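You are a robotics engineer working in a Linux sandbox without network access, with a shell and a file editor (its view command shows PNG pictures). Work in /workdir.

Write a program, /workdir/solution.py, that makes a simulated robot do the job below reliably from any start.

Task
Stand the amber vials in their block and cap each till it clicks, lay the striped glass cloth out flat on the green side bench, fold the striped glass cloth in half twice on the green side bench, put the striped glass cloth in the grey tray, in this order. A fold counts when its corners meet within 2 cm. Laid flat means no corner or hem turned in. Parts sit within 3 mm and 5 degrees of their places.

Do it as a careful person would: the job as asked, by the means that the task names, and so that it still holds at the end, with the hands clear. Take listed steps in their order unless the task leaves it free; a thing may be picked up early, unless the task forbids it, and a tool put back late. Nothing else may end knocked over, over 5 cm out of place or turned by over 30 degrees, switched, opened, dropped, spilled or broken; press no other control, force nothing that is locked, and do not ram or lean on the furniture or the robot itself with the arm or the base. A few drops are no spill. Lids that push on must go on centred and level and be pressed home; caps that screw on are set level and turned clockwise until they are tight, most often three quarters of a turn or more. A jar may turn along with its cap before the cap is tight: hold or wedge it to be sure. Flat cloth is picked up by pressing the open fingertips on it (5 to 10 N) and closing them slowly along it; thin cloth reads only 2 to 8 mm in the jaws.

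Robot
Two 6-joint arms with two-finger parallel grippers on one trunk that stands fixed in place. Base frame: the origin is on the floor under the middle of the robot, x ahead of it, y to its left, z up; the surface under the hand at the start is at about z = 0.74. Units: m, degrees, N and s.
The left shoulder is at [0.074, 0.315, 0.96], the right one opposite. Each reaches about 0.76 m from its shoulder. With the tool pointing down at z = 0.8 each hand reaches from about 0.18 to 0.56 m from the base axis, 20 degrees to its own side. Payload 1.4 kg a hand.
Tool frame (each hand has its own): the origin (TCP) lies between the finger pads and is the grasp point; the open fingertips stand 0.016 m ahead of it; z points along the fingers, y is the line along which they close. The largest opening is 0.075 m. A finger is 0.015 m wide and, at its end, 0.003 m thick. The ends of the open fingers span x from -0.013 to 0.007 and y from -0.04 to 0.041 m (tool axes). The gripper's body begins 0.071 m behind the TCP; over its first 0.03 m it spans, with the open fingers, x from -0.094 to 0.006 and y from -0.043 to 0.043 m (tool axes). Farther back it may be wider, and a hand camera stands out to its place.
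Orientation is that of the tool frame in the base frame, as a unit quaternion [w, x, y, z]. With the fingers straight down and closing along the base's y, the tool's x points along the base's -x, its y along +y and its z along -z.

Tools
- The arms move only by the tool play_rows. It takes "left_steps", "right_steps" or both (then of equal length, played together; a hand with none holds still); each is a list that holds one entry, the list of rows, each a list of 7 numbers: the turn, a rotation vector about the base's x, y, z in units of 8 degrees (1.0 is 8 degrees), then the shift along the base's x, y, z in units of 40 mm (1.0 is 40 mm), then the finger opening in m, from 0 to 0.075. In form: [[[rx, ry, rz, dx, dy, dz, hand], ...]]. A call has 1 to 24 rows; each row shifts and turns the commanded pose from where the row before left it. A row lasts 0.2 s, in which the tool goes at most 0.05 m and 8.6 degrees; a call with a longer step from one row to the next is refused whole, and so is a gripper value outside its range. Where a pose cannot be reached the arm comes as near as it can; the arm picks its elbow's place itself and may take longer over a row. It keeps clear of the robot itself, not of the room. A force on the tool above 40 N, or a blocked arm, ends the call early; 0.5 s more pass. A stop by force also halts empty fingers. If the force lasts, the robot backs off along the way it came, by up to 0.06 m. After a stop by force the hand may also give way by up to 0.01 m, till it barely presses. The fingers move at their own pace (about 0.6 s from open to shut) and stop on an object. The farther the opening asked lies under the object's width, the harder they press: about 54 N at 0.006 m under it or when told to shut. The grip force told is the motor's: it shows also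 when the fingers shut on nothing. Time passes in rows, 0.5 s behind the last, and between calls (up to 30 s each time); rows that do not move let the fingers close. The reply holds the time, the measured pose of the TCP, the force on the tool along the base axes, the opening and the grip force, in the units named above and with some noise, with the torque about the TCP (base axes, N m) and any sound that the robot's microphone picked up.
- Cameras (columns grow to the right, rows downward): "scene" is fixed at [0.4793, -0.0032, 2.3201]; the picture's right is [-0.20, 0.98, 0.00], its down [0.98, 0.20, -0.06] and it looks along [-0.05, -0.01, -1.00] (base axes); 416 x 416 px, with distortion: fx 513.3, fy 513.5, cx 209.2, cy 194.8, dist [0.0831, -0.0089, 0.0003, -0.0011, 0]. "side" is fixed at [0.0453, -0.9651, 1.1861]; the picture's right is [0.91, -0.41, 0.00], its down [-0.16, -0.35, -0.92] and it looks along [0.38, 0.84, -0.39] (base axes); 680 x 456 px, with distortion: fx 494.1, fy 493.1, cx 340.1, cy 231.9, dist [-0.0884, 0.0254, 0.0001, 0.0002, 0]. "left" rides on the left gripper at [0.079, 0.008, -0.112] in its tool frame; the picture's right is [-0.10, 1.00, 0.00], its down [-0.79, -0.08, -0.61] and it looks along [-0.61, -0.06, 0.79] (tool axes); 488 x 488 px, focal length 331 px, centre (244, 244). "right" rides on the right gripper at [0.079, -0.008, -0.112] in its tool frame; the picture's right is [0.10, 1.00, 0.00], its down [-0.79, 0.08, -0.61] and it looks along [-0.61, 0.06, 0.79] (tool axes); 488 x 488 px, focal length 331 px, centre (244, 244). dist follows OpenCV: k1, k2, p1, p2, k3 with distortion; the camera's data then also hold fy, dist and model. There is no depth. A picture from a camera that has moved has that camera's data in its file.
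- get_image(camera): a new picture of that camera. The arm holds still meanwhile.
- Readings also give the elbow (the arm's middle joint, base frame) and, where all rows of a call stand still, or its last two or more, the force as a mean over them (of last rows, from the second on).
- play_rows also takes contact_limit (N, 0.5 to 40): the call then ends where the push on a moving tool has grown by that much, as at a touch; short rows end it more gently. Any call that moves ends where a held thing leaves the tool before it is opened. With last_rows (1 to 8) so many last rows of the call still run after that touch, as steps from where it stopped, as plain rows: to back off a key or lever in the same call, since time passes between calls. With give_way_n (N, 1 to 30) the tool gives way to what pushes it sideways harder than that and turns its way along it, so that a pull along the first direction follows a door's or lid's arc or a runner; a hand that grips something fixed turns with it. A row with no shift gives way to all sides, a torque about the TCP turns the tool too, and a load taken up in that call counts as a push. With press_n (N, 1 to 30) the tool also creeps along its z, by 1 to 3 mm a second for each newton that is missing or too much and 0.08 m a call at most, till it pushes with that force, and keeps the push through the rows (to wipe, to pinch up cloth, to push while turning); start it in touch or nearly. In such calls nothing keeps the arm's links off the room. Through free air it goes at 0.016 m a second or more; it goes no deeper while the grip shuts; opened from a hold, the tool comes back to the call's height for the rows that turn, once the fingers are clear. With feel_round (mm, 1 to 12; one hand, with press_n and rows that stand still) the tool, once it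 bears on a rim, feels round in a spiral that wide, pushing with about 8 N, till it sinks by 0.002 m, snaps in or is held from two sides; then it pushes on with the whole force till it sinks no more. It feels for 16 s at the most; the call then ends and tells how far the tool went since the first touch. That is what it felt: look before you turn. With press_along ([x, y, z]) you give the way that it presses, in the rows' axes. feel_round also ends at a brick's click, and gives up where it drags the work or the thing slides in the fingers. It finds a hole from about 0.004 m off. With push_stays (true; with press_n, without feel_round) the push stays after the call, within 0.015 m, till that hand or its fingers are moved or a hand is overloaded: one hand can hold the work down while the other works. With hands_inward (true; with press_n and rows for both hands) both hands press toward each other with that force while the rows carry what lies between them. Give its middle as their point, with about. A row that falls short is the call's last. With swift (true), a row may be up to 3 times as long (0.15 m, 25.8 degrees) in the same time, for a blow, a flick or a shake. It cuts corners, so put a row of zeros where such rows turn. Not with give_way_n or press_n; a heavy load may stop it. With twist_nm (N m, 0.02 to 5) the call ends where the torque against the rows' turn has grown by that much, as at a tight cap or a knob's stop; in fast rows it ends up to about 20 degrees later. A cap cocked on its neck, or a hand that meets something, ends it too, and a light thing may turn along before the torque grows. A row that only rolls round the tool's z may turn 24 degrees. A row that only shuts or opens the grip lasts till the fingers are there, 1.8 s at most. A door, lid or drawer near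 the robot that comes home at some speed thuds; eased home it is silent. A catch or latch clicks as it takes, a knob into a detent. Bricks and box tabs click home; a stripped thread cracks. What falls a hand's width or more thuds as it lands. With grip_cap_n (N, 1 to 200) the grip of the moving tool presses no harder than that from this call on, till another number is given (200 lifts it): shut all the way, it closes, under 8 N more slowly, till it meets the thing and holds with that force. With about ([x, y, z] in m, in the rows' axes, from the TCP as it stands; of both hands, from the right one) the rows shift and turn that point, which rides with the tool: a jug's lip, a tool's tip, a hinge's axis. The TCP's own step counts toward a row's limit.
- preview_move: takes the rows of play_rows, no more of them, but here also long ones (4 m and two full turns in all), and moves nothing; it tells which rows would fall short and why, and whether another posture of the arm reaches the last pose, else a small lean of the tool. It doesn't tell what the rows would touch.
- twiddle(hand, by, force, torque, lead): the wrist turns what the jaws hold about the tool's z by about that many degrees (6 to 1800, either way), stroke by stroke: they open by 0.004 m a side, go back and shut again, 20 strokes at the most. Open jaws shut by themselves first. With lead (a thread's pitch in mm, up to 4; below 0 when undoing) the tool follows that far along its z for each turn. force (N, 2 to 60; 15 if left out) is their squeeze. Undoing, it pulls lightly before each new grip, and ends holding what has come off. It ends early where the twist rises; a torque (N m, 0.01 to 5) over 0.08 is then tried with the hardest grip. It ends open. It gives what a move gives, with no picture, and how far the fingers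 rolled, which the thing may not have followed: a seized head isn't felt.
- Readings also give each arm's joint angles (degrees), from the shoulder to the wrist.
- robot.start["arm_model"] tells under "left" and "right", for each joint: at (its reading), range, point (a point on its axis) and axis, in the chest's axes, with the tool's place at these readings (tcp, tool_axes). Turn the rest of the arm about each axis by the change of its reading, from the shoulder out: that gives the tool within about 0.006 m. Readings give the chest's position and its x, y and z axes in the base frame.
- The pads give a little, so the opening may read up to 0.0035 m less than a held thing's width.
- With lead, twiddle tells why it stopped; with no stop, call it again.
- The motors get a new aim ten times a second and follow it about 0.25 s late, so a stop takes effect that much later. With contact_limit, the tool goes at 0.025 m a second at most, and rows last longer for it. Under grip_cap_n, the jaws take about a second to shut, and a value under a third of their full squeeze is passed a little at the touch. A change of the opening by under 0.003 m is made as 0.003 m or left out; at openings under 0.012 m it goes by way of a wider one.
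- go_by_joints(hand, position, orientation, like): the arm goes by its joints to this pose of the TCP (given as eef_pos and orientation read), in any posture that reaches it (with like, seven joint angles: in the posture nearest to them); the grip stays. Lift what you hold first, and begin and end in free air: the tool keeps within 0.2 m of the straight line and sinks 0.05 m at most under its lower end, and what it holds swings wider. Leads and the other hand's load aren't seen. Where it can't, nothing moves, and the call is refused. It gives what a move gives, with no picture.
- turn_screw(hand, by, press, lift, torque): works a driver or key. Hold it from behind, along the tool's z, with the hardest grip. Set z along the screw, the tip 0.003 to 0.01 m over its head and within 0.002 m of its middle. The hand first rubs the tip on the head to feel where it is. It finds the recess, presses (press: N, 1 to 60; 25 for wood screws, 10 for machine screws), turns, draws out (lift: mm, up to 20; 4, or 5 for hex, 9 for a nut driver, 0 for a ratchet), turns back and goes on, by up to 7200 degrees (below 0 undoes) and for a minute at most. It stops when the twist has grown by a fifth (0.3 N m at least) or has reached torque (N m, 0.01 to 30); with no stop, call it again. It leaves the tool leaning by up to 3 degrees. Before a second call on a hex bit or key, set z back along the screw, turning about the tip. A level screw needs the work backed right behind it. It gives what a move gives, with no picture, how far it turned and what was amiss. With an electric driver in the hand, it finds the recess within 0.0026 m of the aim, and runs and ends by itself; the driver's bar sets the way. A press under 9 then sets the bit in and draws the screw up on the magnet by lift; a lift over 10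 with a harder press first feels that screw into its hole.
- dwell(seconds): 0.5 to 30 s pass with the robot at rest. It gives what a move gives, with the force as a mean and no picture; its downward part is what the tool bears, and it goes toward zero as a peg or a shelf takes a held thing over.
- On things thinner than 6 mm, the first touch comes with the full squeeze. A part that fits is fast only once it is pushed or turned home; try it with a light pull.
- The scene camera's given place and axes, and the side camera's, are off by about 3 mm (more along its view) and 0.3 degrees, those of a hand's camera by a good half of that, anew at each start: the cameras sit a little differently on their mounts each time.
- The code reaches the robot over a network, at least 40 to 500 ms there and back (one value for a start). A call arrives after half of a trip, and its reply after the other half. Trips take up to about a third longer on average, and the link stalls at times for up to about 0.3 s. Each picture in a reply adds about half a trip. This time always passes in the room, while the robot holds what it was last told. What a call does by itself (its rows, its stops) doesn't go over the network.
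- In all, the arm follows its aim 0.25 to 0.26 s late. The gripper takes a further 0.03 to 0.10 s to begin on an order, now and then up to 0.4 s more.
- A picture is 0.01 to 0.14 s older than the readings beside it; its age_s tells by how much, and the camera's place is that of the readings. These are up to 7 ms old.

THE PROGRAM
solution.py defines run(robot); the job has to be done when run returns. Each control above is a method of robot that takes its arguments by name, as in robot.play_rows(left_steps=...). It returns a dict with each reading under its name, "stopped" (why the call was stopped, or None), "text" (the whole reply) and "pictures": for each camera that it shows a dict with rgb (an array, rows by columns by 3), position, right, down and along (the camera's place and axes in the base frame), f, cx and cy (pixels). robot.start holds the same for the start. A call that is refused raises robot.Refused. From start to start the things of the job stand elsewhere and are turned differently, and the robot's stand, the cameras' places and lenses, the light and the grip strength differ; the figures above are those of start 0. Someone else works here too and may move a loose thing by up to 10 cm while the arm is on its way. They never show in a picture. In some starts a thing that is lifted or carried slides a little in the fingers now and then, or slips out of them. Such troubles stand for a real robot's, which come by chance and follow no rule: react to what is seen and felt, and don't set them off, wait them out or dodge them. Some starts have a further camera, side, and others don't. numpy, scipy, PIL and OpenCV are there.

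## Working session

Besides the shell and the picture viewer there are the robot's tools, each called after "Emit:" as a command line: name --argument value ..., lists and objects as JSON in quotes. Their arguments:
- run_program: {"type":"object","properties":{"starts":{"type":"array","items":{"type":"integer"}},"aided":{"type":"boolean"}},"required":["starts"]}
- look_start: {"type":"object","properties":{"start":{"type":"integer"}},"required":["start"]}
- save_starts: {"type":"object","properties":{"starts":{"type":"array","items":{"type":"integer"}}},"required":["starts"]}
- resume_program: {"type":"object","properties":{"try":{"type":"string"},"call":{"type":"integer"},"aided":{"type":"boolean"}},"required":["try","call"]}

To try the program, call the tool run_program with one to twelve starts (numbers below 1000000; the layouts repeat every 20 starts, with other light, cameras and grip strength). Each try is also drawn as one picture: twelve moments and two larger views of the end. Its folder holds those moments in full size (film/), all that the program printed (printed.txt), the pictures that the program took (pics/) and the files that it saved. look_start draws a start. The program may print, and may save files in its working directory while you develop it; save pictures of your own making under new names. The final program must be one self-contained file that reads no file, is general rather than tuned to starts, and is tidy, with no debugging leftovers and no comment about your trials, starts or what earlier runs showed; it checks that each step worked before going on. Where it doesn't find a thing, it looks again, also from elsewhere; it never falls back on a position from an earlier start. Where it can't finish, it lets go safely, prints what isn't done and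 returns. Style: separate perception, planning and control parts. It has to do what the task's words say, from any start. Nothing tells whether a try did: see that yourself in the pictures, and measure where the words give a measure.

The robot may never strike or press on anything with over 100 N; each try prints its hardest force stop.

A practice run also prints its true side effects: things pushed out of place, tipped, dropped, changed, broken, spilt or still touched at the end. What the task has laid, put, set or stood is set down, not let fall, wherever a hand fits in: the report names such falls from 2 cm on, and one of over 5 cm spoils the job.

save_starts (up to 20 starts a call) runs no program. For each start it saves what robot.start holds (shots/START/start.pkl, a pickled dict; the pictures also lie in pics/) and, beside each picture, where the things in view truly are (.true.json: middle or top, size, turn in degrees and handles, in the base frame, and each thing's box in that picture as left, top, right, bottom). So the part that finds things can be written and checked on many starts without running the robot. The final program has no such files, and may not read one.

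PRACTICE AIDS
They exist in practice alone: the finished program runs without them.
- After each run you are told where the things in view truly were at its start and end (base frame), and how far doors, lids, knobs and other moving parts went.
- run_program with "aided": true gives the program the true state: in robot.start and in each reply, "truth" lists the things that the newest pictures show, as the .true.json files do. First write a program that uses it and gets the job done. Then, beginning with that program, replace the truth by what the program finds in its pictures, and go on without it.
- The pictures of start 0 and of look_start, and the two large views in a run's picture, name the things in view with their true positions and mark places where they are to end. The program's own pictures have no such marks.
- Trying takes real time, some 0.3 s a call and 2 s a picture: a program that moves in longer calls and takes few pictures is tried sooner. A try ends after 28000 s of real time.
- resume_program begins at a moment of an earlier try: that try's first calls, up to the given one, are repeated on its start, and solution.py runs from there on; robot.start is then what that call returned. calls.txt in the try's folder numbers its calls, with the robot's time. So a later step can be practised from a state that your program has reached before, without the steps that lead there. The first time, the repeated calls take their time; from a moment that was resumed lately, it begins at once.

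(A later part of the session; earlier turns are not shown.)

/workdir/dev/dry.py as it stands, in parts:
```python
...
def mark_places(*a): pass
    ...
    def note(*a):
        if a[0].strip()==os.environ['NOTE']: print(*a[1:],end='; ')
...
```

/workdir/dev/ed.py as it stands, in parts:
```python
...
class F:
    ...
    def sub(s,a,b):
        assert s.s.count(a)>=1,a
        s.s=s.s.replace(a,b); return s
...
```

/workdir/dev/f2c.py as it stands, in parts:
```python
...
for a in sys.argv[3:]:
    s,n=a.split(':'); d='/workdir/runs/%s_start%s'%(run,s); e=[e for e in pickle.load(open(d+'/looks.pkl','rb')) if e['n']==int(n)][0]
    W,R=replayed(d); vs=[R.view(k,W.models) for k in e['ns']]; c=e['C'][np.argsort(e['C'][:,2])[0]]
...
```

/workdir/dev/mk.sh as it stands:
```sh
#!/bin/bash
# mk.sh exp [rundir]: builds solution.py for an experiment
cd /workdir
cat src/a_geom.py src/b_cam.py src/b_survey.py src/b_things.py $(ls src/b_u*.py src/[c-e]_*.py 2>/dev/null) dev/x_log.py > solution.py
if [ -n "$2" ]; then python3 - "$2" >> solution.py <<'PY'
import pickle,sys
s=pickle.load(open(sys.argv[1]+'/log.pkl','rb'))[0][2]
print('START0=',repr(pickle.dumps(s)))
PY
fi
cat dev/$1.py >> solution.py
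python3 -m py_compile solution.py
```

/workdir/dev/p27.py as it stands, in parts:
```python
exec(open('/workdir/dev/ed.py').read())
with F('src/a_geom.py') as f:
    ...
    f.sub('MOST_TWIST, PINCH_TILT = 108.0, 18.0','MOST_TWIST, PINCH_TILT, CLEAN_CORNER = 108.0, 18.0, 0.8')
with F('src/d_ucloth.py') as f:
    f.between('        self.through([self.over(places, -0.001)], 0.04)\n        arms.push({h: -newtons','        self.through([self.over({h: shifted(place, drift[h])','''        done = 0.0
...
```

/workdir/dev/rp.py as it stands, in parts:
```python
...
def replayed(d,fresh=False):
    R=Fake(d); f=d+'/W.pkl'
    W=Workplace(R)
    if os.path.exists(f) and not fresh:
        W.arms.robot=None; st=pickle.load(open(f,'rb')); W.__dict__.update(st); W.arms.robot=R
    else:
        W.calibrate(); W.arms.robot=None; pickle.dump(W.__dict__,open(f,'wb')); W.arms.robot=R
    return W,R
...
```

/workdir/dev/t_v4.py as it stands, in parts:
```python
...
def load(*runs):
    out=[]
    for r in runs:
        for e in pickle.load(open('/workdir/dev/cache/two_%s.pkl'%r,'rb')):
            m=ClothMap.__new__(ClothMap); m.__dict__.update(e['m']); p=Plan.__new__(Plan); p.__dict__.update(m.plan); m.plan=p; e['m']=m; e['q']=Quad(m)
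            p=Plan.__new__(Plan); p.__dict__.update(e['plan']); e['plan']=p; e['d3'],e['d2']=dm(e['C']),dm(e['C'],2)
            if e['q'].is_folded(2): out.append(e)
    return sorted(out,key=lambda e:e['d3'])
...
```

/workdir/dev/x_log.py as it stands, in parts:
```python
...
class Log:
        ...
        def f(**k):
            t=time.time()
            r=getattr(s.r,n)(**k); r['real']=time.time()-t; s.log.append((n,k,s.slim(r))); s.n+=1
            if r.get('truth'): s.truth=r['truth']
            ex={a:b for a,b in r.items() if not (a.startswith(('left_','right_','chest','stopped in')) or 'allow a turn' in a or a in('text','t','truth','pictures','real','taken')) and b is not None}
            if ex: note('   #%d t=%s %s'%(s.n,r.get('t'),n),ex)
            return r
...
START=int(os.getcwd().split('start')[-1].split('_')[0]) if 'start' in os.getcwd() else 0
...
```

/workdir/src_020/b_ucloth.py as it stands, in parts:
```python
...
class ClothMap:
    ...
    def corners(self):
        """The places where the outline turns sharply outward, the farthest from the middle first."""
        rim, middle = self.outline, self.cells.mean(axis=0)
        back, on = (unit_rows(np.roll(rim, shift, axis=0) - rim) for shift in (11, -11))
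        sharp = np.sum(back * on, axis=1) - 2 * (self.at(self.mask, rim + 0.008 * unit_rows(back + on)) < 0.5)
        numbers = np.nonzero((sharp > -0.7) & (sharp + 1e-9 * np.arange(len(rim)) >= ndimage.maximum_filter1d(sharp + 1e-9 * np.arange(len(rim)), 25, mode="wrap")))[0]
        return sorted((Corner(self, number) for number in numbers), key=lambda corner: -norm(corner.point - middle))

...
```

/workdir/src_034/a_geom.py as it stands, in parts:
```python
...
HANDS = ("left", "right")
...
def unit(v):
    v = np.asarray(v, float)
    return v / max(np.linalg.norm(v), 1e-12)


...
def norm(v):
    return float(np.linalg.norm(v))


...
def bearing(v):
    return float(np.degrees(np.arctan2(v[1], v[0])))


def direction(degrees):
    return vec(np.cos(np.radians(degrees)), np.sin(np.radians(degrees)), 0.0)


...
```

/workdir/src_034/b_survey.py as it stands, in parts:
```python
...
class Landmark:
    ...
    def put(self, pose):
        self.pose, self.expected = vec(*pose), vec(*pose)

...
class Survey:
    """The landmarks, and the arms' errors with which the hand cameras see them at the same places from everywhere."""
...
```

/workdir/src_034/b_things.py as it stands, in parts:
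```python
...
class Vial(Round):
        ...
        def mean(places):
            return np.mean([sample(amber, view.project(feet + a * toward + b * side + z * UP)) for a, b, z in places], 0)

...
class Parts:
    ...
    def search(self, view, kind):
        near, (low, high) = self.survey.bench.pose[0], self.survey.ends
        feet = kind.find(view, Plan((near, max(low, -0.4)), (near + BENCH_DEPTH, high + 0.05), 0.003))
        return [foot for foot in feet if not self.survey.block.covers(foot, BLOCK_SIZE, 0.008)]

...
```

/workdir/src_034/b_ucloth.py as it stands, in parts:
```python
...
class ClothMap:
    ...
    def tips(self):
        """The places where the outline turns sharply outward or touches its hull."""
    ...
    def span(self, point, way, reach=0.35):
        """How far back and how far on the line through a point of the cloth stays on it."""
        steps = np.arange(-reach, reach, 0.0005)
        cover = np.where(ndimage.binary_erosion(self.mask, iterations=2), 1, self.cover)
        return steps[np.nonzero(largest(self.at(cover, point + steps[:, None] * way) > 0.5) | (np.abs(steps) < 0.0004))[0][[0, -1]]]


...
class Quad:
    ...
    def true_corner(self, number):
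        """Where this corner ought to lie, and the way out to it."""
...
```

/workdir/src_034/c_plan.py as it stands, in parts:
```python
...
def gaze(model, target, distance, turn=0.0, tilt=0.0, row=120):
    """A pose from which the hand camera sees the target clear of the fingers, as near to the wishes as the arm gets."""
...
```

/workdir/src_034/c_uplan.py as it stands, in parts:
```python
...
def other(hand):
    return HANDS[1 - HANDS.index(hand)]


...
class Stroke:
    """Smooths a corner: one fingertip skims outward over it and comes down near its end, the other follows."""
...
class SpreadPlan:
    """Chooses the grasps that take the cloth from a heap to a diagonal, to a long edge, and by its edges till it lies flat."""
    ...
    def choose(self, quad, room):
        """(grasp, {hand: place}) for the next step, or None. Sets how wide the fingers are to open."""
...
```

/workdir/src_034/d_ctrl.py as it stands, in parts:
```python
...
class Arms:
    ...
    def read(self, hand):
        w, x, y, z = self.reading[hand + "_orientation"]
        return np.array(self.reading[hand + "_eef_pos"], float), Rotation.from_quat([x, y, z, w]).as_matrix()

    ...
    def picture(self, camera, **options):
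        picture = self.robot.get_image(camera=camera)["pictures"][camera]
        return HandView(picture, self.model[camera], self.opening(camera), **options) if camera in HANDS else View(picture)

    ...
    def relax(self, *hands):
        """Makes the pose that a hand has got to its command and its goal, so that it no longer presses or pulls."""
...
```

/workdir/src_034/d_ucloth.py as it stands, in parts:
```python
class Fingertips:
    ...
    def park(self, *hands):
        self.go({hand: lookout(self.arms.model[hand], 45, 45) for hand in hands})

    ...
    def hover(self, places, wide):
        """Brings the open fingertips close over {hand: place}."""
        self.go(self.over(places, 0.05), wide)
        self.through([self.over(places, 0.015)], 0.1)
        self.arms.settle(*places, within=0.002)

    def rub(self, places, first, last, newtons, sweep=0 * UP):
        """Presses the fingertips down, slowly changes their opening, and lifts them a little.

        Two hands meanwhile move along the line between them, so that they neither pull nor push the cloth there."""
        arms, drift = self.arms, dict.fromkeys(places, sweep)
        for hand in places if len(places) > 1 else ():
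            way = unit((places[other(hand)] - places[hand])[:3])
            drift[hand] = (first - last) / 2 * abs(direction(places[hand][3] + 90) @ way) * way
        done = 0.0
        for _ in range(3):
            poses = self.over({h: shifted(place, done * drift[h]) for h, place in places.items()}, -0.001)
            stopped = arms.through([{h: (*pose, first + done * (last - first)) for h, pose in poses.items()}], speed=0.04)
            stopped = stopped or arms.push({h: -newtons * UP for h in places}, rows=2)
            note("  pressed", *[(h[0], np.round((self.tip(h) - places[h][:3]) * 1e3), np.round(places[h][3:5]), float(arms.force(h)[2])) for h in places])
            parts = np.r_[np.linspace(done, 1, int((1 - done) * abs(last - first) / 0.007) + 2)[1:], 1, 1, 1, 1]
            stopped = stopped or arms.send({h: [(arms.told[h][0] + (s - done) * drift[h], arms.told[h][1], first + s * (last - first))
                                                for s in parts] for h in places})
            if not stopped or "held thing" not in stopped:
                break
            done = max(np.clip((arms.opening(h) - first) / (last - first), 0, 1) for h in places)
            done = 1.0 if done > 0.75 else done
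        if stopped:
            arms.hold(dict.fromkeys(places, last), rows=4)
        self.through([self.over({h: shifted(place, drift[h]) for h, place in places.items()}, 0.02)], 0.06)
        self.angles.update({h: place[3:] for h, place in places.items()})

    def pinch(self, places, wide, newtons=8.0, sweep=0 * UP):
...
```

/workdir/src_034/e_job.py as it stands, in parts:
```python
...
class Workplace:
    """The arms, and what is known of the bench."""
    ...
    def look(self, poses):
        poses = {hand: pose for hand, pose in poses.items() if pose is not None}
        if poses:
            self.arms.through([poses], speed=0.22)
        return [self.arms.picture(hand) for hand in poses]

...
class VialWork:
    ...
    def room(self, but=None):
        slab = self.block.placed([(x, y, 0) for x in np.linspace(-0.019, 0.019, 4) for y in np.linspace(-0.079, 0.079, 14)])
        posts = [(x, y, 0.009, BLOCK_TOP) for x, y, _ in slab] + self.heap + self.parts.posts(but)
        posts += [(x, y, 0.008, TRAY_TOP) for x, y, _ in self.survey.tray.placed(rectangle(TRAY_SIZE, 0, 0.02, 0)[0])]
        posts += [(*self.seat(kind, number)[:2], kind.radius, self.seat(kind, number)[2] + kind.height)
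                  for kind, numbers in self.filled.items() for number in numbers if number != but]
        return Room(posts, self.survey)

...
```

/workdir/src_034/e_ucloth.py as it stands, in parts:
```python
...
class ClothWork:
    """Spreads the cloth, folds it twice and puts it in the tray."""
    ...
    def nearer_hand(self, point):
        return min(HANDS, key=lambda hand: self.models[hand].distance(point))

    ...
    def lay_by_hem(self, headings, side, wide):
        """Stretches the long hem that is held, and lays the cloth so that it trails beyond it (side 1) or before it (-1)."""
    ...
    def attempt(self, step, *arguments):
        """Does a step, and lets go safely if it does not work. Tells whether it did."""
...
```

```bash
cd /workdir; cat > dev/t_e10.py <<'E'
# lower corners in two-hand hangs by a long hem: deficit while hanging and after laying
import sys,glob,pickle,numpy as np,collections
T=collections.defaultdict(list)
for run in sys.argv[1:]:
  for d in sorted(glob.glob('/workdir/runs/%s_start*'%run)):
    try: L=pickle.load(open(d+'/log.pkl','rb'))
    except: continue
    def C(n):
        c=[t for t in L[n][2].get('truth',[]) or [] if 'cloth' in t['name']]
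        return np.array(c[0]['own_corners'])*1e3 if c else None
    seq=collections.defaultdict(list)
    for n in range(2,len(L)-8):
        name,k,r=L[n]
        if name!='play_rows' or 'left_steps' not in k or 'right_steps' not in k: continue
        rows=np.array(k['left_steps'][0])
        if len(rows)!=4 or np.abs(rows).max()>0 or min(r['left_eef_pos'][2],r['right_eef_pos'][2])<1.02: continue
        c=C(n)
        if c is None: continue
        up=sorted(np.argsort(-c[:,2])[:2].tolist())
        if up not in([0,3],[1,2]): continue
        m=next((m for m in range(n+1,n+5) if L[m][2].get('left_eef_pos',[0,0,9])[2]<.79),None)
        if m is None or C(m) is None: continue
        e=C(m); hz=(r['left_eef_pos'][2]+r['right_eef_pos'][2])*500-16; far=r['left_eef_pos'][0]>.5
        for u in up:
            lo=u^1; opp=lo^2
            hd=c[lo,2]-(hz-305); ld=578-np.linalg.norm(e[lo,:2]-e[opp,:2])
            seq[lo].append('%d:%d>%d%s'%(n,hd,ld,'' if far else 'b')); T[lo].append((hd,ld,far,c[lo,1]>c[:,1].mean(),run))
    for lo,s in seq.items():
        if lo in(1,3) and any(int(x.split('>')[1].strip('b'))>55 for x in s) and len(s)>1: print(run,d[-3:],lo,' '.join(x.split(':')[1] for x in s[:9]))
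for lo in range(4):
    A=np.array([t[:4] for t in T[lo]],float)
    for a,b in((-99,10),(10,25),(25,45),(45,200)):
        for far in (1,0):
            S=A[(A[:,0]>=a)&(A[:,0]<b)&(A[:,2]==far)]
            if len(S): print('corner',lo,'hang',a,b,'far' if far else 'near','n',len(S),'laid<25,45,70,more',np.histogram(S[:,1],[-99,25,45,70,999])[0])
E
python3 dev/t_e10.py 028 029 030 031 032 033 034
```

```text
028 320 1 17>19b 38>34b 35>67b 49>167
028 320 3 83>33 58>72 86>61 85>142b 64>81b
028 321 1 34>73b 31>73b 43>74b 35>77b 50>76b 26>74b 31>71b 31>70b 53>73b
028 321 3 25>90 47>95 67>77 71>76 75>76
028 322 1 30>194b 146>365b
028 322 3 17>172 32>49 46>40 60>67 55>46 56>77 53>76
028 324 1 32>86b 39>68b
028 324 3 48>34 55>36 43>42 61>89 72>109b
028 326 3 26>80b 31>22b 72>61
028 326 1 52>41 43>45 49>36 69>35 59>45 60>43 50>75b
028 328 1 22>29b 31>174b 47>213b 44>216b 36>222b 65>143b 54>119b 15>35b
028 328 3 38>34 53>40 34>36 56>45 49>113 58>36 69>41 57>51 50>45
028 329 1 20>126b 15>202 14>182 35>59b 45>42b
028 329 3 25>38b 29>33b 48>76
028 330 1 22>60b 196>170 34>47 45>33 64>51
028 330 3 53>43 37>66b 42>53b
028 333 1 25>62b 29>36b 24>66b 28>44b 53>124b 26>68b
028 333 3 52>32 55>32 59>36 55>46 69>45 177>120 45>208
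028 334 1 53>104b 34>68b 37>74b 38>63b 35>60b 71>190b 178>142 235>142 153>145
028 336 3 59>51 86>79 88>82 88>74 96>71 85>69
028 338 3 86>48 48>67 45>74 65>74 78>76
029 348 3 56>114 48>43 39>53
029 350 1 33>35b 47>104b 46>53b
029 356 1 43>74b 58>49b
029 358 3 88>94 91>71 51>107
029 368 3 32>107b 27>58b 26>60b
029 370 3 102>137b 117>137 67>55 66>49
029 370 1 19>54b 15>68b 31>56b
029 376 3 54>60 40>50
029 376 1 77>59b 57>40b 37>66b
029 378 1 19>105 27>55b 43>57b 24>39b
029 378 3 45>38 46>61
029 388 3 27>90b 54>122b 75>70b 16>31b 20>34b
029 390 1 35>70b 50>85b 27>34b
029 390 3 41>120 51>128
029 396 1 28>196b 49>86b 27>34b 43>18b
029 398 1 152>127 38>59b 72>81 71>96
030 408 3 45>107b 32>52b 31>60b 30>89 44>49
030 410 1 17>61b 20>23b
030 416 1 32>77b 66>91
030 416 3 64>63 41>112b
030 418 1 41>78b 39>16b
030 430 1 9>59b 30>68b
030 438 1 30>79 41>116 65>52
030 450 1 50>100b 28>83b 33>127
030 450 3 42>92 37>86b
030 456 1 28>95b 80>69
030 456 3 80>43 68>38 68>40 45>134b 43>94b 125>73b
030 458 1 9>192b 32>180b 28>51b
031 488 3 17>88b 29>43b 32>47b 19>40b 16>33b
031 496 1 173>108b 35>101b 46>100b 40>106b 37>103b
031 516 1 37>59b 45>61b
032 520 1 18>26b 27>60b
032 520 3 32>36 53>59
032 528 3 52>112 55>116 53>107 54>116
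033 532 1 40>27b 197>145 205>153 29>76b
033 532 3 55>58 63>66
033 533 3 32>90b 47>85b
033 533 1 50>102 56>103
033 534 1 20>19b 16>26b 28>224b 113>138
033 535 1 34>36b 201>117 206>107 190>397b
033 535 3 46>24 11>71b
033 537 3 18>56b 32>99 31>76
033 538 1 17>58b 18>31b
033 539 1 13>43b 212>104 296>121b 197>105 11>19b
033 540 1 30>16b 196>115 47>152b 81>149b
033 542 1 16>15b 157>95 -1>36b
033 543 3 30>108b 24>103b
034 544 1 13>18b 57>84 85>89
034 544 3 18>100b 26>90b
034 546 3 36>54b 54>163b 31>13b 47>127b 39>37b
034 547 3 16>31b 16>96b 19>99b
034 547 1 44>38 45>116
034 549 3 67>118b 37>107b
034 549 1 45>107 52>114
034 551 3 24>70b 36>105b
034 551 1 54>57 65>100
034 552 1 22>66b 26>45b
034 553 3 37>143b 47>63b
034 555 3 48>25 49>71b
corner 0 hang -99 10 far n 16 laid<25,45,70,more [14  0  2  0]
corner 0 hang -99 10 near n 10 laid<25,45,70,more [7 1 2 0]
corner 0 hang 10 25 far n 31 laid<25,45,70,more [26  5  0  0]
corner 0 hang 10 25 near n 18 laid<25,45,70,more [14  1  3  0]
corner 0 hang 25 45 far n 31 laid<25,45,70,more [24  6  1  0]
corner 0 hang 25 45 near n 13 laid<25,45,70,more [5 5 1 2]
corner 0 hang 45 200 far n 33 laid<25,45,70,more [17  7  5  4]
corner 0 hang 45 200 near n 25 laid<25,45,70,more [10  6  3  6]
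corner 1 hang -99 10 near n 5 laid<25,45,70,more [0 1 3 1]
corner 1 hang 10 25 far n 3 laid<25,45,70,more [0 0 0 3]
corner 1 hang 10 25 near n 34 laid<25,45,70,more [13 10  8  3]
corner 1 hang 25 45 far n 11 laid<25,45,70,more [0 4 4 3]
corner 1 hang 25 45 near n 67 laid<25,45,70,more [ 7  9 22 29]
corner 1 hang 45 200 far n 41 laid<25,45,70,more [ 3  8  7 23]
corner 1 hang 45 200 near n 27 laid<25,45,70,more [ 0  2  5 20]
corner 2 hang -99 10 far n 8 laid<25,45,70,more [6 1 1 0]
corner 2 hang -99 10 near n 21 laid<25,45,70,more [17  3  1  0]
corner 2 hang 10 25 far n 16 laid<25,45,70,more [12  1  0  3]
corner 2 hang 10 25 near n 29 laid<25,45,70,more [20  4  2  3]
corner 2 hang 25 45 far n 8 laid<25,45,70,more [6 1 1 0]
corner 2 hang 25 45 near n 36 laid<25,45,70,more [18 10  0  8]
corner 2 hang 45 200 far n 25 laid<25,45,70,more [ 8  2  3 12]
corner 2 hang 45 200 near n 37 laid<25,45,70,more [11 10  4 12]
corner 3 hang 10 25 far n 2 laid<25,45,70,more [0 1 0 1]
corner 3 hang 10 25 near n 20 laid<25,45,70,more [ 1 10  1  8]
corner 3 hang 25 45 far n 23 laid<25,45,70,more [ 0 10  5  8]
corner 3 hang 25 45 near n 32 laid<25,45,70,more [ 2  6 10 14]
corner 3 hang 45 200 far n 87 laid<25,45,70,more [ 2 28 25 32]
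corner 3 hang 45 200 near n 17 laid<25,45,70,more [ 0  1  2 14]
```

```bash
cd /workdir; python3 - <<'E'
import pickle,numpy as np
for run,st,lo in (('032',528,3),('031',496,1),('033',543,3),('034',549,3),('034',544,1),('034',551,1),('034',547,1),('032',525,3),('028',336,3),('029',358,3),('034',546,3),('034',545,3),('034',545,1),('034',555,3)):
    L=pickle.load(open('runs/%s_start%d/log.pkl'%(run,st),'rb')); out=[]
    def C(n):
        c=[t for t in L[n][2].get('truth',[]) or [] if 'cloth' in t['name']]
        return np.array(c[0]['own_corners'])*1e3 if c else None
    for n in range(2,len(L)-8):
        name,k,r=L[n]
        if name!='play_rows' or 'left_steps' not in k or 'right_steps' not in k: continue
        rows=np.array(k['left_steps'][0])
        if len(rows)!=4 or np.abs(rows).max()>0 or min(r['left_eef_pos'][2],r['right_eef_pos'][2])<1.02: continue
        c=C(n)
        if c is None: continue
        up=sorted(np.argsort(-c[:,2])[:2].tolist())
        if up not in([0,3],[1,2]): continue
        m=next((m for m in range(n+6,min(n+16,len(L))) if L[m][0]=='get_image' and C(m) is not None),None)
        if m is None: continue
        e=C(m); f=lambda c:'%d,%d'%(474-np.linalg.norm(c[lo]-c[3-lo]),336-np.linalg.norm(c[lo]-c[lo^1]))
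        out.append('%s%s(%s dz%d dx%d>%s z%d)'%('UP' if lo in up else '','f' if r['left_eef_pos'][0]>.5 else 'b',f(c),c[lo,2]-c[3-lo,2],c[lo,0]-c[lo^1,0],f(e),e[lo,2]-740))
    print(run,st,lo,' '.join(out[:7]))
E
```

```text
032 528 3 UPb(13,26 dz2 dx8>5,17 z1) f(47,114 dz42 dx0>63,62 z1) f(32,103 dz50 dx4>60,60 z1) f(31,114 dz47 dx-12>53,65 z1) f(53,94 dz49 dx5>58,53 z1)
031 496 1 b(106,237 dz126 dx24>73,296 z7) UPf(17,174 dz-62 dx-4>22,121 z3) b(32,59 dz25 dx-7>64,68 z1) b(33,73 dz37 dx-11>59,59 z1) b(39,70 dz28 dx-6>61,67 z1) b(44,75 dz25 dx-9>59,71 z1)
033 543 3 b(80,41 dz34 dx17>62,56 z1) b(52,53 dz9 dx-16>60,55 z1)
034 549 3 b(34,94 dz53 dx6>37,101 z7) UPf(49,139 dz-43 dx-1>30,45 z6) UPf(61,140 dz-26 dx2>41,64 z1) b(27,58 dz21 dx-42>43,48 z1)
034 544 1 b(30,49 dz9 dx-8>1,7 z1) UPb(12,128 dz-58 dx20>35,176 z1) UPb(36,130 dz-58 dx-68>15,145 z8) f(22,97 dz27 dx11>39,51 z9) f(27,105 dz71 dx-14>35,53 z4)
034 551 1 UPb(30,114 dz-30 dx-26>32,59 z1) f(41,89 dz41 dx31>27,29 z1) f(64,102 dz53 dx29>49,46 z7) UPb(66,104 dz-24 dx21>84,61 z7)
034 547 1 UPb(15,40 dz17 dx-14>5,13 z1) f(35,81 dz15 dx58>0,6 z1) UPb(31,149 dz-61 dx-32>23,218 z9) UPb(24,141 dz-40 dx-24>11,158 z4) f(33,91 dz46 dx26>59,59 z6)
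032 525 3 UPb(26,29 dz5 dx-61>36,40 z1) f(51,85 dz55 dx3>50,39 z1)
028 336 3 UPb(35,81 dz11 dx13>22,118 z1) f(18,67 dz33 dx43>11,30 z1) f(20,108 dz63 dx33>33,42 z1) f(32,121 dz61 dx17>31,44 z1) f(25,116 dz63 dx10>29,38 z1) f(23,112 dz67 dx32>27,34 z1) f(31,119 dz50 dx18>30,39 z1)
029 358 3 UPb(87,134 dz15 dx-91>64,229 z1) f(90,110 dz43 dx6>72,92 z1) f(42,159 dz45 dx35>41,35 z1) f(58,86 dz24 dx46>67,43 z6)
034 546 3 b(8,45 dz6 dx-57>-2,6 z2) UPf(23,53 dz-19 dx-60>8,4 z4) b(67,53 dz-207 dx-38>68,54 z1) b(12,56 dz7 dx-21>4,1 z1) b(76,55 dz-210 dx-31>35,11 z2) b(11,62 dz-32 dx-49>4,2 z1) UPf(40,55 dz-7 dx-28>7,5 z3)
034 545 3 b(14,40 dz0 dx-30>6,10 z1) UPf(19,81 dz-5 dx-19>5,15 z1)
034 545 1 UPb(18,57 dz-16 dx-15>6,9 z6) f(40,73 dz-2 dx16>5,10 z5)
034 555 3 UPb(8,25 dz0 dx19>11,7 z1) f(3,94 dz32 dx26>0,4 z1) b(30,76 dz35 dx28>17,62 z1) UPf(49,80 dz17 dx-50>22,2 z6)
```

```bash
cd /workdir; cat dev/looks.py | head -40; grep -l START0 dev/*.py; grep -n "class Survey" -A22 src/b_survey.py; grep -n "class ArmModel" -A22 src/a_geom.py; python3 - <<'E'
import glob,re,pickle,json,numpy as np
for run in ('029','030','031'):
  for d in sorted(glob.glob('/workdir/runs/%s_start*'%run)):
    L=pickle.load(open(d+'/log.pkl','rb')); looks=[]
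    for l in open(d+'/note.txt',errors='ignore'):
        if l.startswith('T look') and '[[' in l: C=np.array(json.loads(re.search(r'\[\[.*\]\]',l).group(0)),float); n=int(l.split()[3])
        if l.startswith('Q ') and float(l.split()[1])>.9:
            k=min((1,3),key=lambda k:np.linalg.norm(C[k,:2]-C[3-k,:2])+np.linalg.norm(C[k,:2]-C[k^1,:2])); looks.append((n,int(578-np.linalg.norm(C[1,:2]-C[3,:2])),k,int(C[k,2]-740)))
    for a,b,c in zip(looks,looks[1:],looks[2:]):
        if min(a[1],b[1],c[1])>48: print(d[-12:],a,b,c,'t',[l[2]['t'] for l in L[:a[0]] if l[2].get('t')][-1]); break
E
```

```text
# collects all 'look' states of a run: views, survey, truth -> dev/looks_RUN.pkl
exec(open('/workdir/dev/rp.py').read())
import re
def collect(run):
    out=[]
    for d in sorted(glob.glob('/workdir/runs/%s_start*'%run)):
        W,R=replayed(d); s=int(d.split('start')[-1]); last=0
        for l in open(d+'/note.txt'):
            m=re.match(r'tray \[(.*)\]',l)
            if m: W.survey.tray.pose=np.array(m.group(1).split(),float)
            m=re.match(r'T look # (\d+) .*?(\[\[.*\]\]) (\S+)',l)
            if not m: continue
            n=int(m.group(1)); C=np.array(json.loads(m.group(2)))/1e3
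            if C[:,2].min()<.5: break
            ns=[]; k=n
            while R.L[k][0]=='get_image' or R.L[k-1][0]=='get_image' or (R.L[k-2][0]=='get_image' and len(ns)<4):
                if R.L[k][0]=='get_image' and R.L[k][1]['camera'] in HANDS: ns.append(k)
                k-=1
            out.append(dict(s=s,n=n,C=C,open=float(m.group(3)),ns=ns[::-1][-6:],tray=W.survey.tray.pose.copy(),d=d))
    return out
_cache={}
def state(e):
    if e['d'] not in _cache: _cache[e['d']]=replayed(e['d'])
    W,R=_cache[e['d']]; W.survey.tray.pose=e['tray']
    return W,[R.view(k,W.models) for k in e['ns']]
def mosaic(views,plan,z=.742):
    ws=[];ims=[]
    for v in views:
        px=plan.pixels(v,z).astype(np.float32); ins=cv2.remap(cv2.distanceTransform(np.pad(v.clear,1).astype(np.uint8),cv2.DIST_L2,3)[1:-1,1:-1],px,None,cv2.INTER_LINEAR)
        h=v.position[2]-z; sp=np.sum((plan.xy-v.position[:2])**2,-1); ws.append((np.clip(ins/15-.07,0,1)**2*h**6/(h*h+sp)**5)**4+1e-20); ims.append(cv2.remap(v.rgb[:,:,::-1].copy(),px,None,cv2.INTER_CUBIC))
    ws=np.array(ws); return ((ws[...,None]*np.array(ims)).sum(0)/ws.sum(0)[...,None]).astype(np.uint8)
if __name__=='__main__':
    E=collect(sys.argv[1]); pickle.dump(E,open('/workdir/dev/looks_%s.pkl'%sys.argv[1],'wb'))
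    print([(i,e['s'],e['n'],e['open'],len(e['ns'])) for i,e in enumerate(E)])
dev/e4.py
142:class Survey:
143-    """The landmarks, and the arms' errors with which the hand cameras see them at the same places from everywhere."""
144-
145-    PLAY = np.radians(0.12)
146-
147-    def __init__(self, models):
148-        self.models, self.views, self.tips, self.ends = models, [], {}, None
149-        self.bench, self.block, self.tray = make_bench(), make_block(), make_tray()
150-
151-    def landmarks(self):
152-        return [mark for mark in (self.bench, self.block, self.tray) if mark.pose is not None]
153-
154-    def views_of(self, hand):
155-        return [view for view in self.views if view.model is self.models[hand]]
156-
157-    def align_wrist(self, hand):
158-        """A first guess: the wrist offsets with which the landmarks' outlines part green from not green."""
159-        model = self.models[hand]
160-        grid = np.radians(np.stack(np.meshgrid(*[np.linspace(-6, 6, 11)] * 3), axis=-1).reshape(-1, 3))
161-        score = -np.sum(grid ** 2, axis=1) * 500
162-        for view in self.views_of(hand):
163-            level = np.where(view.clear > 0, np.clip(view.green / view.bench_green, 0, 1) - 0.5, 0)
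164-            level = np.pad(cv2.GaussianBlur(level.astype(np.float32), (0, 0), 4), 1)
150:class ArmModel(Kinematics):
151-    """Kinematics with what calibration finds: joint offsets, sag, the camera's seat and the error at mid-reach."""
152-
153-    USUAL = np.r_[np.radians([0, -0.3, 0.8, 0, 0, 0, 0.45, 0.15]), np.zeros(9)]
154-    SPREAD = np.r_[np.radians([0.6, 0.5, 0.8, 2.0, 2.0, 2.0, 0.25, 0.15]), 0.0018, 0.0018, 0.0025, [0.003] * 3,
155-                   [0.002] * 3]
156-
157-    def __init__(self, start, hand):
158-        super().__init__(start["arm_model"][hand], np.array(start["chest position"], float))
159-        picture, model = start["pictures"][hand], start["arm_model"][hand]
160-        tool = Rotation.from_matrix(np.array(model["tool_axes"], float).T).as_matrix()
161-        camera = Rotation.from_matrix(np.column_stack([picture[k] for k in ("right", "down", "along")])).as_matrix()
162-        self.seat = tool.T @ (np.array(picture["position"]) - start[hand + "_eef_pos"]), tool.T @ camera
163-        self.errors = self.USUAL.copy()
164-        self.middle = vec(self.base[0] + 0.39, self.base[1], 0.8)
165-        self.middle_joints, self.shifts = self.solve(self.middle, DOWN)[0], {}
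166-
167-    def shift(self):
168-        """The offset of the whole arm with which its error at mid-reach is the calibrated one."""
169-        key, q = self.errors[:8].tobytes(), self.middle_joints
170-        if key not in self.shifts:
171-            self.shifts = {key: self.middle - self.forward(q + self.deviation(q))[0]}
172-        return self.shifts[key] + self.errors[14:]
029_start358 (188, 53, 3, 1) (235, 49, 3, 1) (279, 50, 3, 1) t 360.1
029_start390 (170, 99, 3, 1) (215, 91, 3, 1) (270, 94, 3, 1) t 262.8
029_start398 (212, 62, 3, 1) (364, 66, 3, 1) (411, 77, 3, 1) t 331.1
030_start408 (194, 49, 3, 5) (245, 52, 3, 5) (302, 49, 3, 4) t 366.6
030_start416 (122, 77, 3, 1) (148, 49, 3, 1) (200, 81, 3, 1) t 189.8
030_start450 (135, 107, 1, 1) (162, 86, 1, 7) (269, 81, 1, 4) t 228.4
031_start496 (170, 98, 1, 1) (187, 97, 1, 2) (204, 94, 1, 2) t 283.7
```

```bash
cd /workdir; python3 - <<'E'
exec(open('/workdir/dev/ed.py').read())
with F('src/d_ucloth.py') as f:
    f.sub("int((1 - done) * abs(last - first) / 0.007) + 2","int((1 - done) * max(abs(last - first), norm(sweep)) / 0.007) + 2")
E
cat > dev/cal4.py <<'E'
exec(open('/workdir/dev/rp.py').read())
out={}
for d,n in (('030_start416',122),('030_start450',135),('031_start496',170)):
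    d='/workdir/runs/'+d; W,R=replayed(d); S=W.survey; e=[e for e in pickle.load(open(d+'/looks.pkl','rb')) if e['n']==n][0]
    L=pickle.load(open(d+'/log.pkl','rb')); s0=dict(L[0][2]); s0.pop('truth',None)
    last=[l[2] for l in L[:n+1] if 'left_eef_pos' in l[2] and l[2].get('t') is not None][-1]
    k=max(i for i in range(n+1) if L[i][0]=='play_rows')
    out[int(d[-3:])]=dict(start=s0,errors={h:W.models[h].errors.tolist() for h in HANDS},bench=S.bench.pose.tolist(),block=e['block'].tolist(),tray=e['tray'].tolist(),ends=[float(v) for v in S.ends],t=L[k][2]['t'])
    print(d,k,L[k][2]['t'],out[int(d[-3:])]['bench'],[l for l in open(d+'/calls.txt')][k-2:k+1])
def plain(x):
    if isinstance(x,dict): return {k:plain(v) for k,v in x.items()}
    if isinstance(x,(list,tuple,np.ndarray)): return [plain(v) for v in x]
    return x.item() if isinstance(x,np.generic) else x
open('/workdir/dev/cal4.txt','w').write('CAL='+repr(plain(out))+'\n')
E
python3 dev/cal4.py | cut -c1-700; wc -c dev/cal4.txt; grep -n "def put" -A8 src/b_survey.py
cat > dev/r1.txt <<'E'
def resume(R):
    global START
    now=R.start; START=min(CAL,key=lambda k:abs(CAL[k]['t']-now['t'])); c=CAL[START]; note('START',START,now['t'])
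    R.start=c['start']; W=Workplace(R); A=W.arms; A.reading=now
    for h in HANDS: W.models[h].errors[:]=c['errors'][h]
    S=W.survey=Survey(W.models); S.bench.put(c['bench']); S.block.put(c['block']); S.tray.put(c['tray']); S.ends=c['ends']
    A.relax(*HANDS); return ClothWork(W)
def ear(q):
    n=int(np.argmin(q.matches)); across,along,opposite=q.corners[[3-n,n^1,n^2]]
    ideal,outward=across+along-opposite,unit(unit(across-opposite)+unit(along-opposite)); inside=ideal-.1*outward
    rim=inside+q.seen.span(inside,outward)[1]*outward; note('EAR',n,np.round(rim*1e3),'h %.0f'%((ideal-rim)@outward*1e3)); return n,rim,outward
def track(a):
    for i in range(a,_R[0].n+1):
        c=[t for t in _R[0].log[i][2].get('truth',[]) or [] if 'cloth' in t['name']]
        if c and _R[0].log[i][0]=='play_rows': C=np.array(c[0]['own_corners']); note('   ',i,np.round(C[[1,3]]*1e3).astype(int).tolist(),int(578-1e3*norm(C[1]-C[3])))
def side_view(C,hand,point,tag,turn=0):
    pose=gaze(C.models[hand],point,.2,turn,35,130)
    if pose is not None:
        C.tips.go({hand:pose}); cv2.imwrite('v%04d_%s.jpg'%(_R[0].n,tag),C.arms.picture(hand).rgb[:,:,::-1])
def rub_in(C,rim,outward,N=10.,length=.04,inside=0.):
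    hand=C.nearer_hand(rim); C.tips.park(other(hand))
    for turn in (0,15,-15,30,-30):
        s=Stroke(C.models[hand],C.room(),rim+(.003-inside)*outward,direction(bearing(outward)+turn))
        if s.place is not None: break
    a=_R[0].n; mark_places({hand:s.place}); C.tips.hover({hand:s.place},.012); C.tips.rub({hand:s.place},.012,.012,N,-length*s.way); track(a)
def edge_pass(C,q):
    P=SpreadPlan(C.models,False); g,pl=P.choose(q,C.room()); note('V',g.side,[round(t.match,2) for t in g.tips.values()]); a=_R[0].n
    C.attempt(C.spread_by,g,pl,P.wide); track(a)
def tell_quad(q): note('Q %.2f'%q.seen.area,np.round(q.sides*1e3),np.round(q.matches,2))
E
cat dev/cal4.txt dev/r1.txt > dev/e35.py; cat >> dev/e35.py <<'E'
def go(R):
    C=resume(R); q=C.look(); n,rim,outward=ear(q)
    side_view(C,C.nearer_hand(rim),rim,'before')
    rub_in(C,rim,outward); q=C.look(); edge_pass(C,q); C.look()
E
dev/mk.sh e35
```

```text
/workdir/runs/030_start416 120 189.8 [0.24071604792189144, 8.66448806815929e-08, -4.5228388616167974e-05] ['119 189.0 s play_rows\n', '120 189.8 s play_rows\n', '121 189.8 s get_image\n']
/workdir/runs/030_start450 133 228.4 [0.1910233953504897, 3.368130420261055e-06, -5.966083654686876e-05] ['132 227.4 s play_rows\n', '133 228.4 s play_rows\n', '134 228.6 s get_image\n']
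/workdir/runs/031_start496 168 283.7 [0.24011079787320214, 3.9644988938252786e-07, 3.0576790383139815e-06] ['167 282.7 s play_rows\n', '168 283.7 s play_rows\n', '169 283.9 s get_image\n']
15303 dev/cal4.txt
40:    def put(self, pose):
41-        self.pose, self.expected = vec(*pose), vec(*pose)
42-
43-    def placed(self, points, pose=None):
44-        x, y, yaw, rise = (*self.pose, self.rise) if pose is None else pose
45-        return np.asarray(points, float) @ rot([0, 0, yaw]).T + (x, y, rise)
46-
47-    def covers(self, points, size, margin):
48-        local = (np.asarray(points, float)[..., :2] - self.pose[:2]) @ rot([0, 0, self.pose[2]])[:2, :2]
```

Emit:
resume_program --try "030_start416" --call 120 --aided true

```text
start 416: the program ran to its end; ended at 247 s after 47 calls; force stops 0; side effects: none; picture: runs/035_start416/film.png
truly, at the start (base frame, m): amber vial middle [0.381, 0.581, 0.766], turned 13.0 degrees; amber vial middle [0.554, 0.512, 0.766], turned 167.0 degrees; amber vial middle [0.365, 0.385, 0.766], turned 48.0 degrees; amber vial middle [0.319, 0.278, 0.766], turned 15.0 degrees; white snap cap middle [0.306, 0.455, 0.746], turned 66.0 degrees; white snap cap middle [0.335, 0.53, 0.746], turned -110.0 degrees; white snap cap middle [0.601, 0.393, 0.746], turned 14.0 degrees; white snap cap middle [0.386, 0.285, 0.746], turned 176.0 degrees; striped glass cloth middle [0.521, 0.083, 0.763], its own corners [[0.627, 0.048, 0.741], [0.546, -0.036, 0.741], [0.489, 0.108, 0.79], [0.51, 0.217, 0.743]], 24% lying open; green side bench top [0.542, 0.11, 0.74], turned -90.0 degrees; grey tray top [0.527, -0.203, 0.744], turned -96.0 degrees; long vial block middle [0.442, 0.48, 0.751], turned -90.0 degrees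; grey tray middle [0.527, -0.203, 0.755], turned -96.0 degrees
truly, at the end (base frame, m): amber vial middle [0.381, 0.581, 0.766], turned 13.0 degrees; amber vial middle [0.554, 0.512, 0.766], turned 167.0 degrees; amber vial middle [0.365, 0.385, 0.766], turned 48.0 degrees; amber vial middle [0.319, 0.278, 0.766], turned 15.0 degrees; white snap cap middle [0.306, 0.455, 0.746], turned 66.0 degrees; white snap cap middle [0.335, 0.53, 0.746], turned -110.0 degrees; white snap cap middle [0.601, 0.393, 0.746], turned 14.0 degrees; white snap cap middle [0.386, 0.285, 0.746], turned 176.0 degrees; striped glass cloth middle [0.467, 0.025, 0.743], its own corners [[0.635, -0.202, 0.747], [0.301, -0.207, 0.741], [0.312, 0.258, 0.741], [0.611, 0.176, 0.741]], 91% lying open; green side bench top [0.542, 0.11, 0.74], turned -90.0 degrees; grey tray top [0.445, -0.45, 0.744], turned -90.0 degrees; long vial block middle [0.442, 0.48, 0.751], turned -90.0 degrees; grey tray middle [0.445, -0.45, 0.755], turned -90.0 degrees
```

Emit:
resume_program --try "031_start496" --call 168 --aided true

```text
start 496: the program ran to its end; ended at 364 s after 55 calls; force stops 0; side effects: none; picture: runs/036_start496/film.png
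truly, at the start (base frame, m): amber vial middle [0.381, 0.581, 0.766], turned 13.0 degrees; amber vial middle [0.554, 0.512, 0.766], turned 167.0 degrees; amber vial middle [0.365, 0.385, 0.766], turned 48.0 degrees; amber vial middle [0.319, 0.278, 0.766], turned 15.0 degrees; white snap cap middle [0.306, 0.455, 0.746], turned 66.0 degrees; white snap cap middle [0.335, 0.53, 0.746], turned -110.0 degrees; white snap cap middle [0.601, 0.393, 0.746], turned 14.0 degrees; white snap cap middle [0.386, 0.285, 0.746], turned 176.0 degrees; striped glass cloth middle [0.521, 0.083, 0.763], its own corners [[0.627, 0.048, 0.741], [0.546, -0.036, 0.741], [0.489, 0.108, 0.79], [0.51, 0.217, 0.743]], 24% lying open; grey tray top [0.527, -0.203, 0.744], turned -96.0 degrees; long vial block middle [0.442, 0.48, 0.751], turned -90.0 degrees; grey tray middle [0.527, -0.203, 0.755], turned -96.0 degrees
truly, at the end (base frame, m): amber vial middle [0.381, 0.581, 0.766], turned 13.0 degrees; amber vial middle [0.554, 0.512, 0.766], turned 167.0 degrees; amber vial middle [0.365, 0.385, 0.766], turned 48.0 degrees; amber vial middle [0.525, 0.131, 0.753], turned 159.0 degrees; white snap cap middle [0.306, 0.455, 0.746], turned 66.0 degrees; white snap cap middle [0.335, 0.53, 0.746], turned -110.0 degrees; white snap cap middle [0.601, 0.393, 0.746], turned 14.0 degrees; white snap cap middle [0.386, 0.285, 0.746], turned 177.0 degrees; striped glass cloth middle [0.465, 0.019, 0.743], its own corners [[0.631, -0.213, 0.742], [0.367, -0.154, 0.742], [0.305, 0.254, 0.747], [0.611, 0.26, 0.741]], 93% lying open; green side bench top [0.542, 0.11, 0.74], turned -90.0 degrees; grey tray top [0.447, -0.447, 0.744], turned -90.0 degrees; long vial block middle [0.442, 0.48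, 0.751], turned -90.0 degrees; grey tray middle [0.447, -0.447, 0.755], turned -90.0 degrees
```

```bash
cd /workdir; for d in runs/035_start416 runs/036_start496; do cut -c1-140 $d/note.txt; done; python3 - <<'E'
import cv2,glob,numpy as np
rows=[]
for d in ('runs/035_start416','runs/036_start496'):
    ims=[cv2.resize(cv2.imread(f)[40:460,50:600],(440,336)) for f in sorted(glob.glob(d+'/m*.jpg'))][:3]+[cv2.resize(cv2.imread(f)[100:388,60:428],(440,336)) for f in sorted(glob.glob(d+'/v*.jpg'))][:1]
    rows.append(np.hstack(ims+[ims[0]*0]*(4-len(ims))))
cv2.imwrite('dev/m0.png',np.vstack(rows))
E
```

```text
START 416 189.8
T look # 10 t None [[631,-192,742],[310,-195,741],[312,263,741],[625,194,741]] 0.91 top 0.767 d01,32,03,12,02,13 321 320 386 458 555 500
Q 0.93 [460. 320. 426. 316.] [0.78 0.93 0.79 0.61]
EAR 3 [596. 226. 740.] h 57
  pressed ('l', array([-1., -2.,  1.]), array([-45.,  18.]), 12.0)
    11 [[310, -195, 741], [625, 194, 741]] 77
    12 [[310, -195, 741], [625, 194, 741]] 77
    13 [[310, -195, 741], [625, 194, 741]] 77
    14 [[310, -195, 741], [629, 197, 741]] 72
    15 [[310, -195, 741], [629, 197, 741]] 72
    16 [[310, -195, 741], [624, 183, 741]] 86
    17 [[310, -195, 741], [606, 177, 741]] 102
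T look # 25 t None [[631,-192,742],[310,-195,741],[313,263,741],[611,176,741]] 0.9 top 0.767 d01,32,03,12,02,13 321 310 368 458 555 477
Q 0.92 [460. 320. 408. 312.] [0.77 0.93 0.79 0.07]
V 1.0 [np.float64(0.77), np.float64(0.93)]
  pressed ('l', array([-0., -1.,  2.]), array([-48.,  17.]), 16.7) ('r', array([-1., -2.,  0.]), array([49., 18.]), 16.6)
   #32 t=229.8 play_rows {'stopped': 'stopped in row 3 (right hand): the held thing left the tool; the commanded pose is now the measured on
TROUBLE the hands were stopped: stopped in row 3 (right hand): the held thing left the tool; the commanded pose is now the measured one
  pressed ('l', array([ 0., -0.,  2.]), array([-45.,  18.]), 15.7) ('r', array([1., 0., 0.]), array([0., 0.]), 7.5)
    26 [[310, -195, 741], [611, 176, 741]] 100
    27 [[310, -195, 741], [611, 176, 741]] 100
    28 [[310, -195, 741], [611, 176, 741]] 100
    29 [[309, -197, 741], [611, 176, 741]] 98
    30 [[309, -197, 741], [611, 176, 741]] 98
    31 [[306, -177, 744], [611, 176, 741]] 111
    32 [[300, -184, 741], [611, 176, 741]] 102
    35 [[300, -184, 741], [611, 176, 741]] 102
    36 [[300, -184, 741], [611, 176, 741]] 102
    37 [[300, -184, 741], [611, 176, 741]] 102
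    38 [[302, -212, 743], [611, 176, 741]] 81
    39 [[301, -207, 741], [611, 176, 741]] 85
T look # 47 t None [[635,-202,747],[301,-207,741],[312,258,741],[611,176,741]] 0.91 top 0.765 d01,32,03,12,02,13 334 310 378 465 562 492
Q 0.92 [464. 334. 420. 313.] [0.92 0.89 0.87 0.43]
real time 162.16304755210876
START 496 283.7
T look # 10 t None [[633,-216,741],[372,-157,741],[306,247,748],[622,252,744]] 0.93 top 0.767 d01,32,03,12,02,13 267 316 468 409 566 479
Q 0.95 [408. 324. 472. 316.] [0.87 0.   0.89 0.93]
EAR 1 [ 351. -195.  740.] h 47
  pressed ('r', array([-1., -1.,  1.]), array([-43.,   8.]), 13.3)
    11 [[372, -157, 741], [622, 252, 744]] 98
    12 [[372, -157, 741], [622, 252, 744]] 98
    13 [[372, -157, 741], [622, 252, 744]] 98
    14 [[372, -157, 741], [622, 252, 744]] 98
    15 [[371, -157, 741], [622, 252, 744]] 98
    16 [[371, -157, 741], [622, 252, 744]] 98
    17 [[383, -140, 744], [622, 252, 744]] 118
    18 [[372, -148, 746], [622, 252, 744]] 106
T look # 26 t None [[634,-215,742],[372,-148,746],[306,247,748],[622,252,744]] 0.93 top 0.767 d01,32,03,12,02,13 270 316 467 400 566 471
Q 0.94 [406. 325. 470. 316.] [0.92 0.   0.89 0.93]
V -1.0 [np.float64(0.93), np.float64(0.89)]
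  pressed ('l', array([-1., -0., -0.]), array([43., 24.]), 11.6) ('r', array([1., 1., 1.]), array([-39.,  32.]), 9.5)
  lifted ('l', 0.002) ('r', 0.0022)
  taut 0.462 0.434
  lay 1.0 top 0.310 run 0.375
  pressed ('l', array([  2., -11.,   1.]), array([47., 22.]), 10.0) ('r', array([ 3., 11.,  2.]), array([-47.,  29.]), 9.1)
    27 [[372, -148, 746], [622, 252, 744]] 106
    28 [[372, -148, 746], [622, 252, 744]] 106
    29 [[372, -148, 746], [622, 252, 744]] 106
    30 [[372, -148, 746], [622, 252, 744]] 106
    31 [[372, -148, 746], [622, 252, 744]] 106
    32 [[372, -155, 741], [624, 241, 753]] 108
    33 [[372, -155, 741], [622, 234, 766]] 114
    34 [[382, -152, 741], [619, 225, 829]] 124
    35 [[423, -203, 817], [437, 217, 1102]] 70
    36 [[443, -205, 828], [438, 229, 1104]] 63
    37 [[446, -199, 829], [437, 241, 1108]] 56
    38 [[441, -200, 827], [437, 246, 1105]] 52
    39 [[432, -203, 828], [436, 250, 1108]] 45
    40 [[216, -212, 790], [240, 249, 1068]] 39
    41 [[251, -210, 796], [240, 249, 1068]] 44
    42 [[367, -154, 741], [624, 248, 759]] 100
    43 [[367, -154, 742], [615, 243, 754]] 109
    44 [[367, -154, 742], [618, 244, 754]] 107
    45 [[367, -154, 742], [618, 244, 753]] 107
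    46 [[367, -154, 742], [618, 262, 743]] 92
    47 [[367, -154, 742], [611, 260, 741]] 97
T look # 55 t None [[631,-213,742],[367,-154,742],[305,254,747],[611,260,741]] 0.93 top 0.768 d01,32,03,12,02,13 270 306 473 412 569 480
Q 0.95 [412. 326. 479. 302.] [0.92 0.   0.9  0.59]
real time 123.9792001247406
```

View /workdir/dev/m0.png

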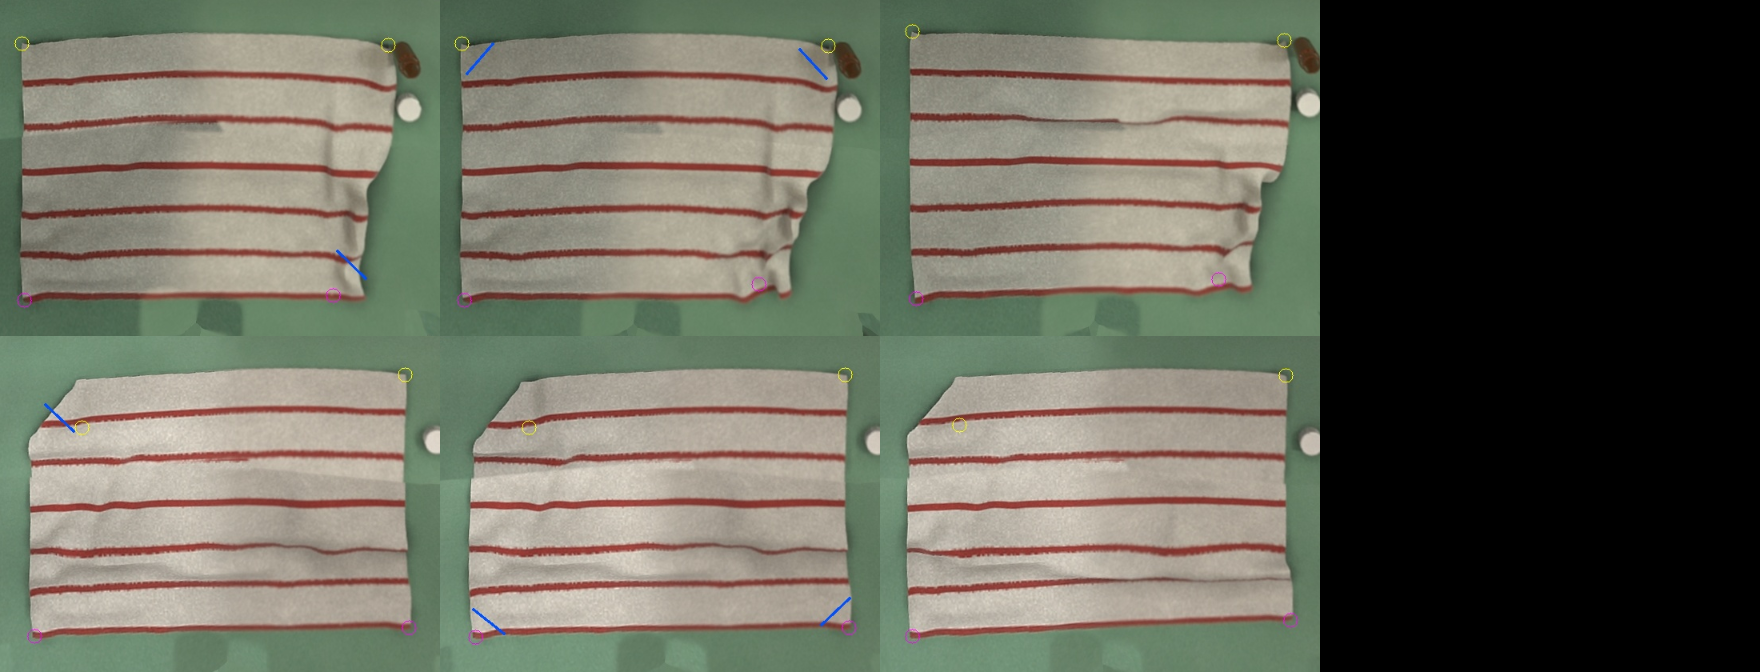

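```bash
cd /workdir; cat dev/cal4.txt dev/r1.txt > dev/e35.py; cat >> dev/e35.py <<'E'
def flip_pass(C,q):
    P=SpreadPlan(C.models,False); g,pl=P.choose(q,C.room()); note('V',g.side,[round(t.match,2) for t in g.tips.values()]); a=_R[0].n
    C.tips.pinch(pl,P.wide); C.lay_by_hem({h:pl[h][3]+g.turn(h) for h in HANDS},-g.side,P.wide); track(a+8)
def go(R):
    C=resume(R); q=C.look(); flip_pass(C,q); q=C.look()
    for _ in range(2):
        if q.matches.min()>.8: break
        n,rim,outward=ear(q); a=R.n; C.attempt(C.smooth_corner,*q.true_corner(n)); track(a+3); q=C.look()
E
dev/mk.sh e35
cat > dev/rv.sh <<'E'
cd /workdir; d=$(ls -d runs/$1_*); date; grep -v "pressed\|^T look" $d/note.txt | cut -c1-120 | uniq -f1; python3 - $d <<'P'
import cv2,glob,sys,numpy as np
ims=[cv2.resize(cv2.imread(f)[40:460,50:600],(440,336)) for f in sorted(glob.glob(sys.argv[1]+'/m*.jpg'))][1:5]
cv2.imwrite('dev/m0.png',np.hstack(ims))
P
E
```

```text
(no output)
```

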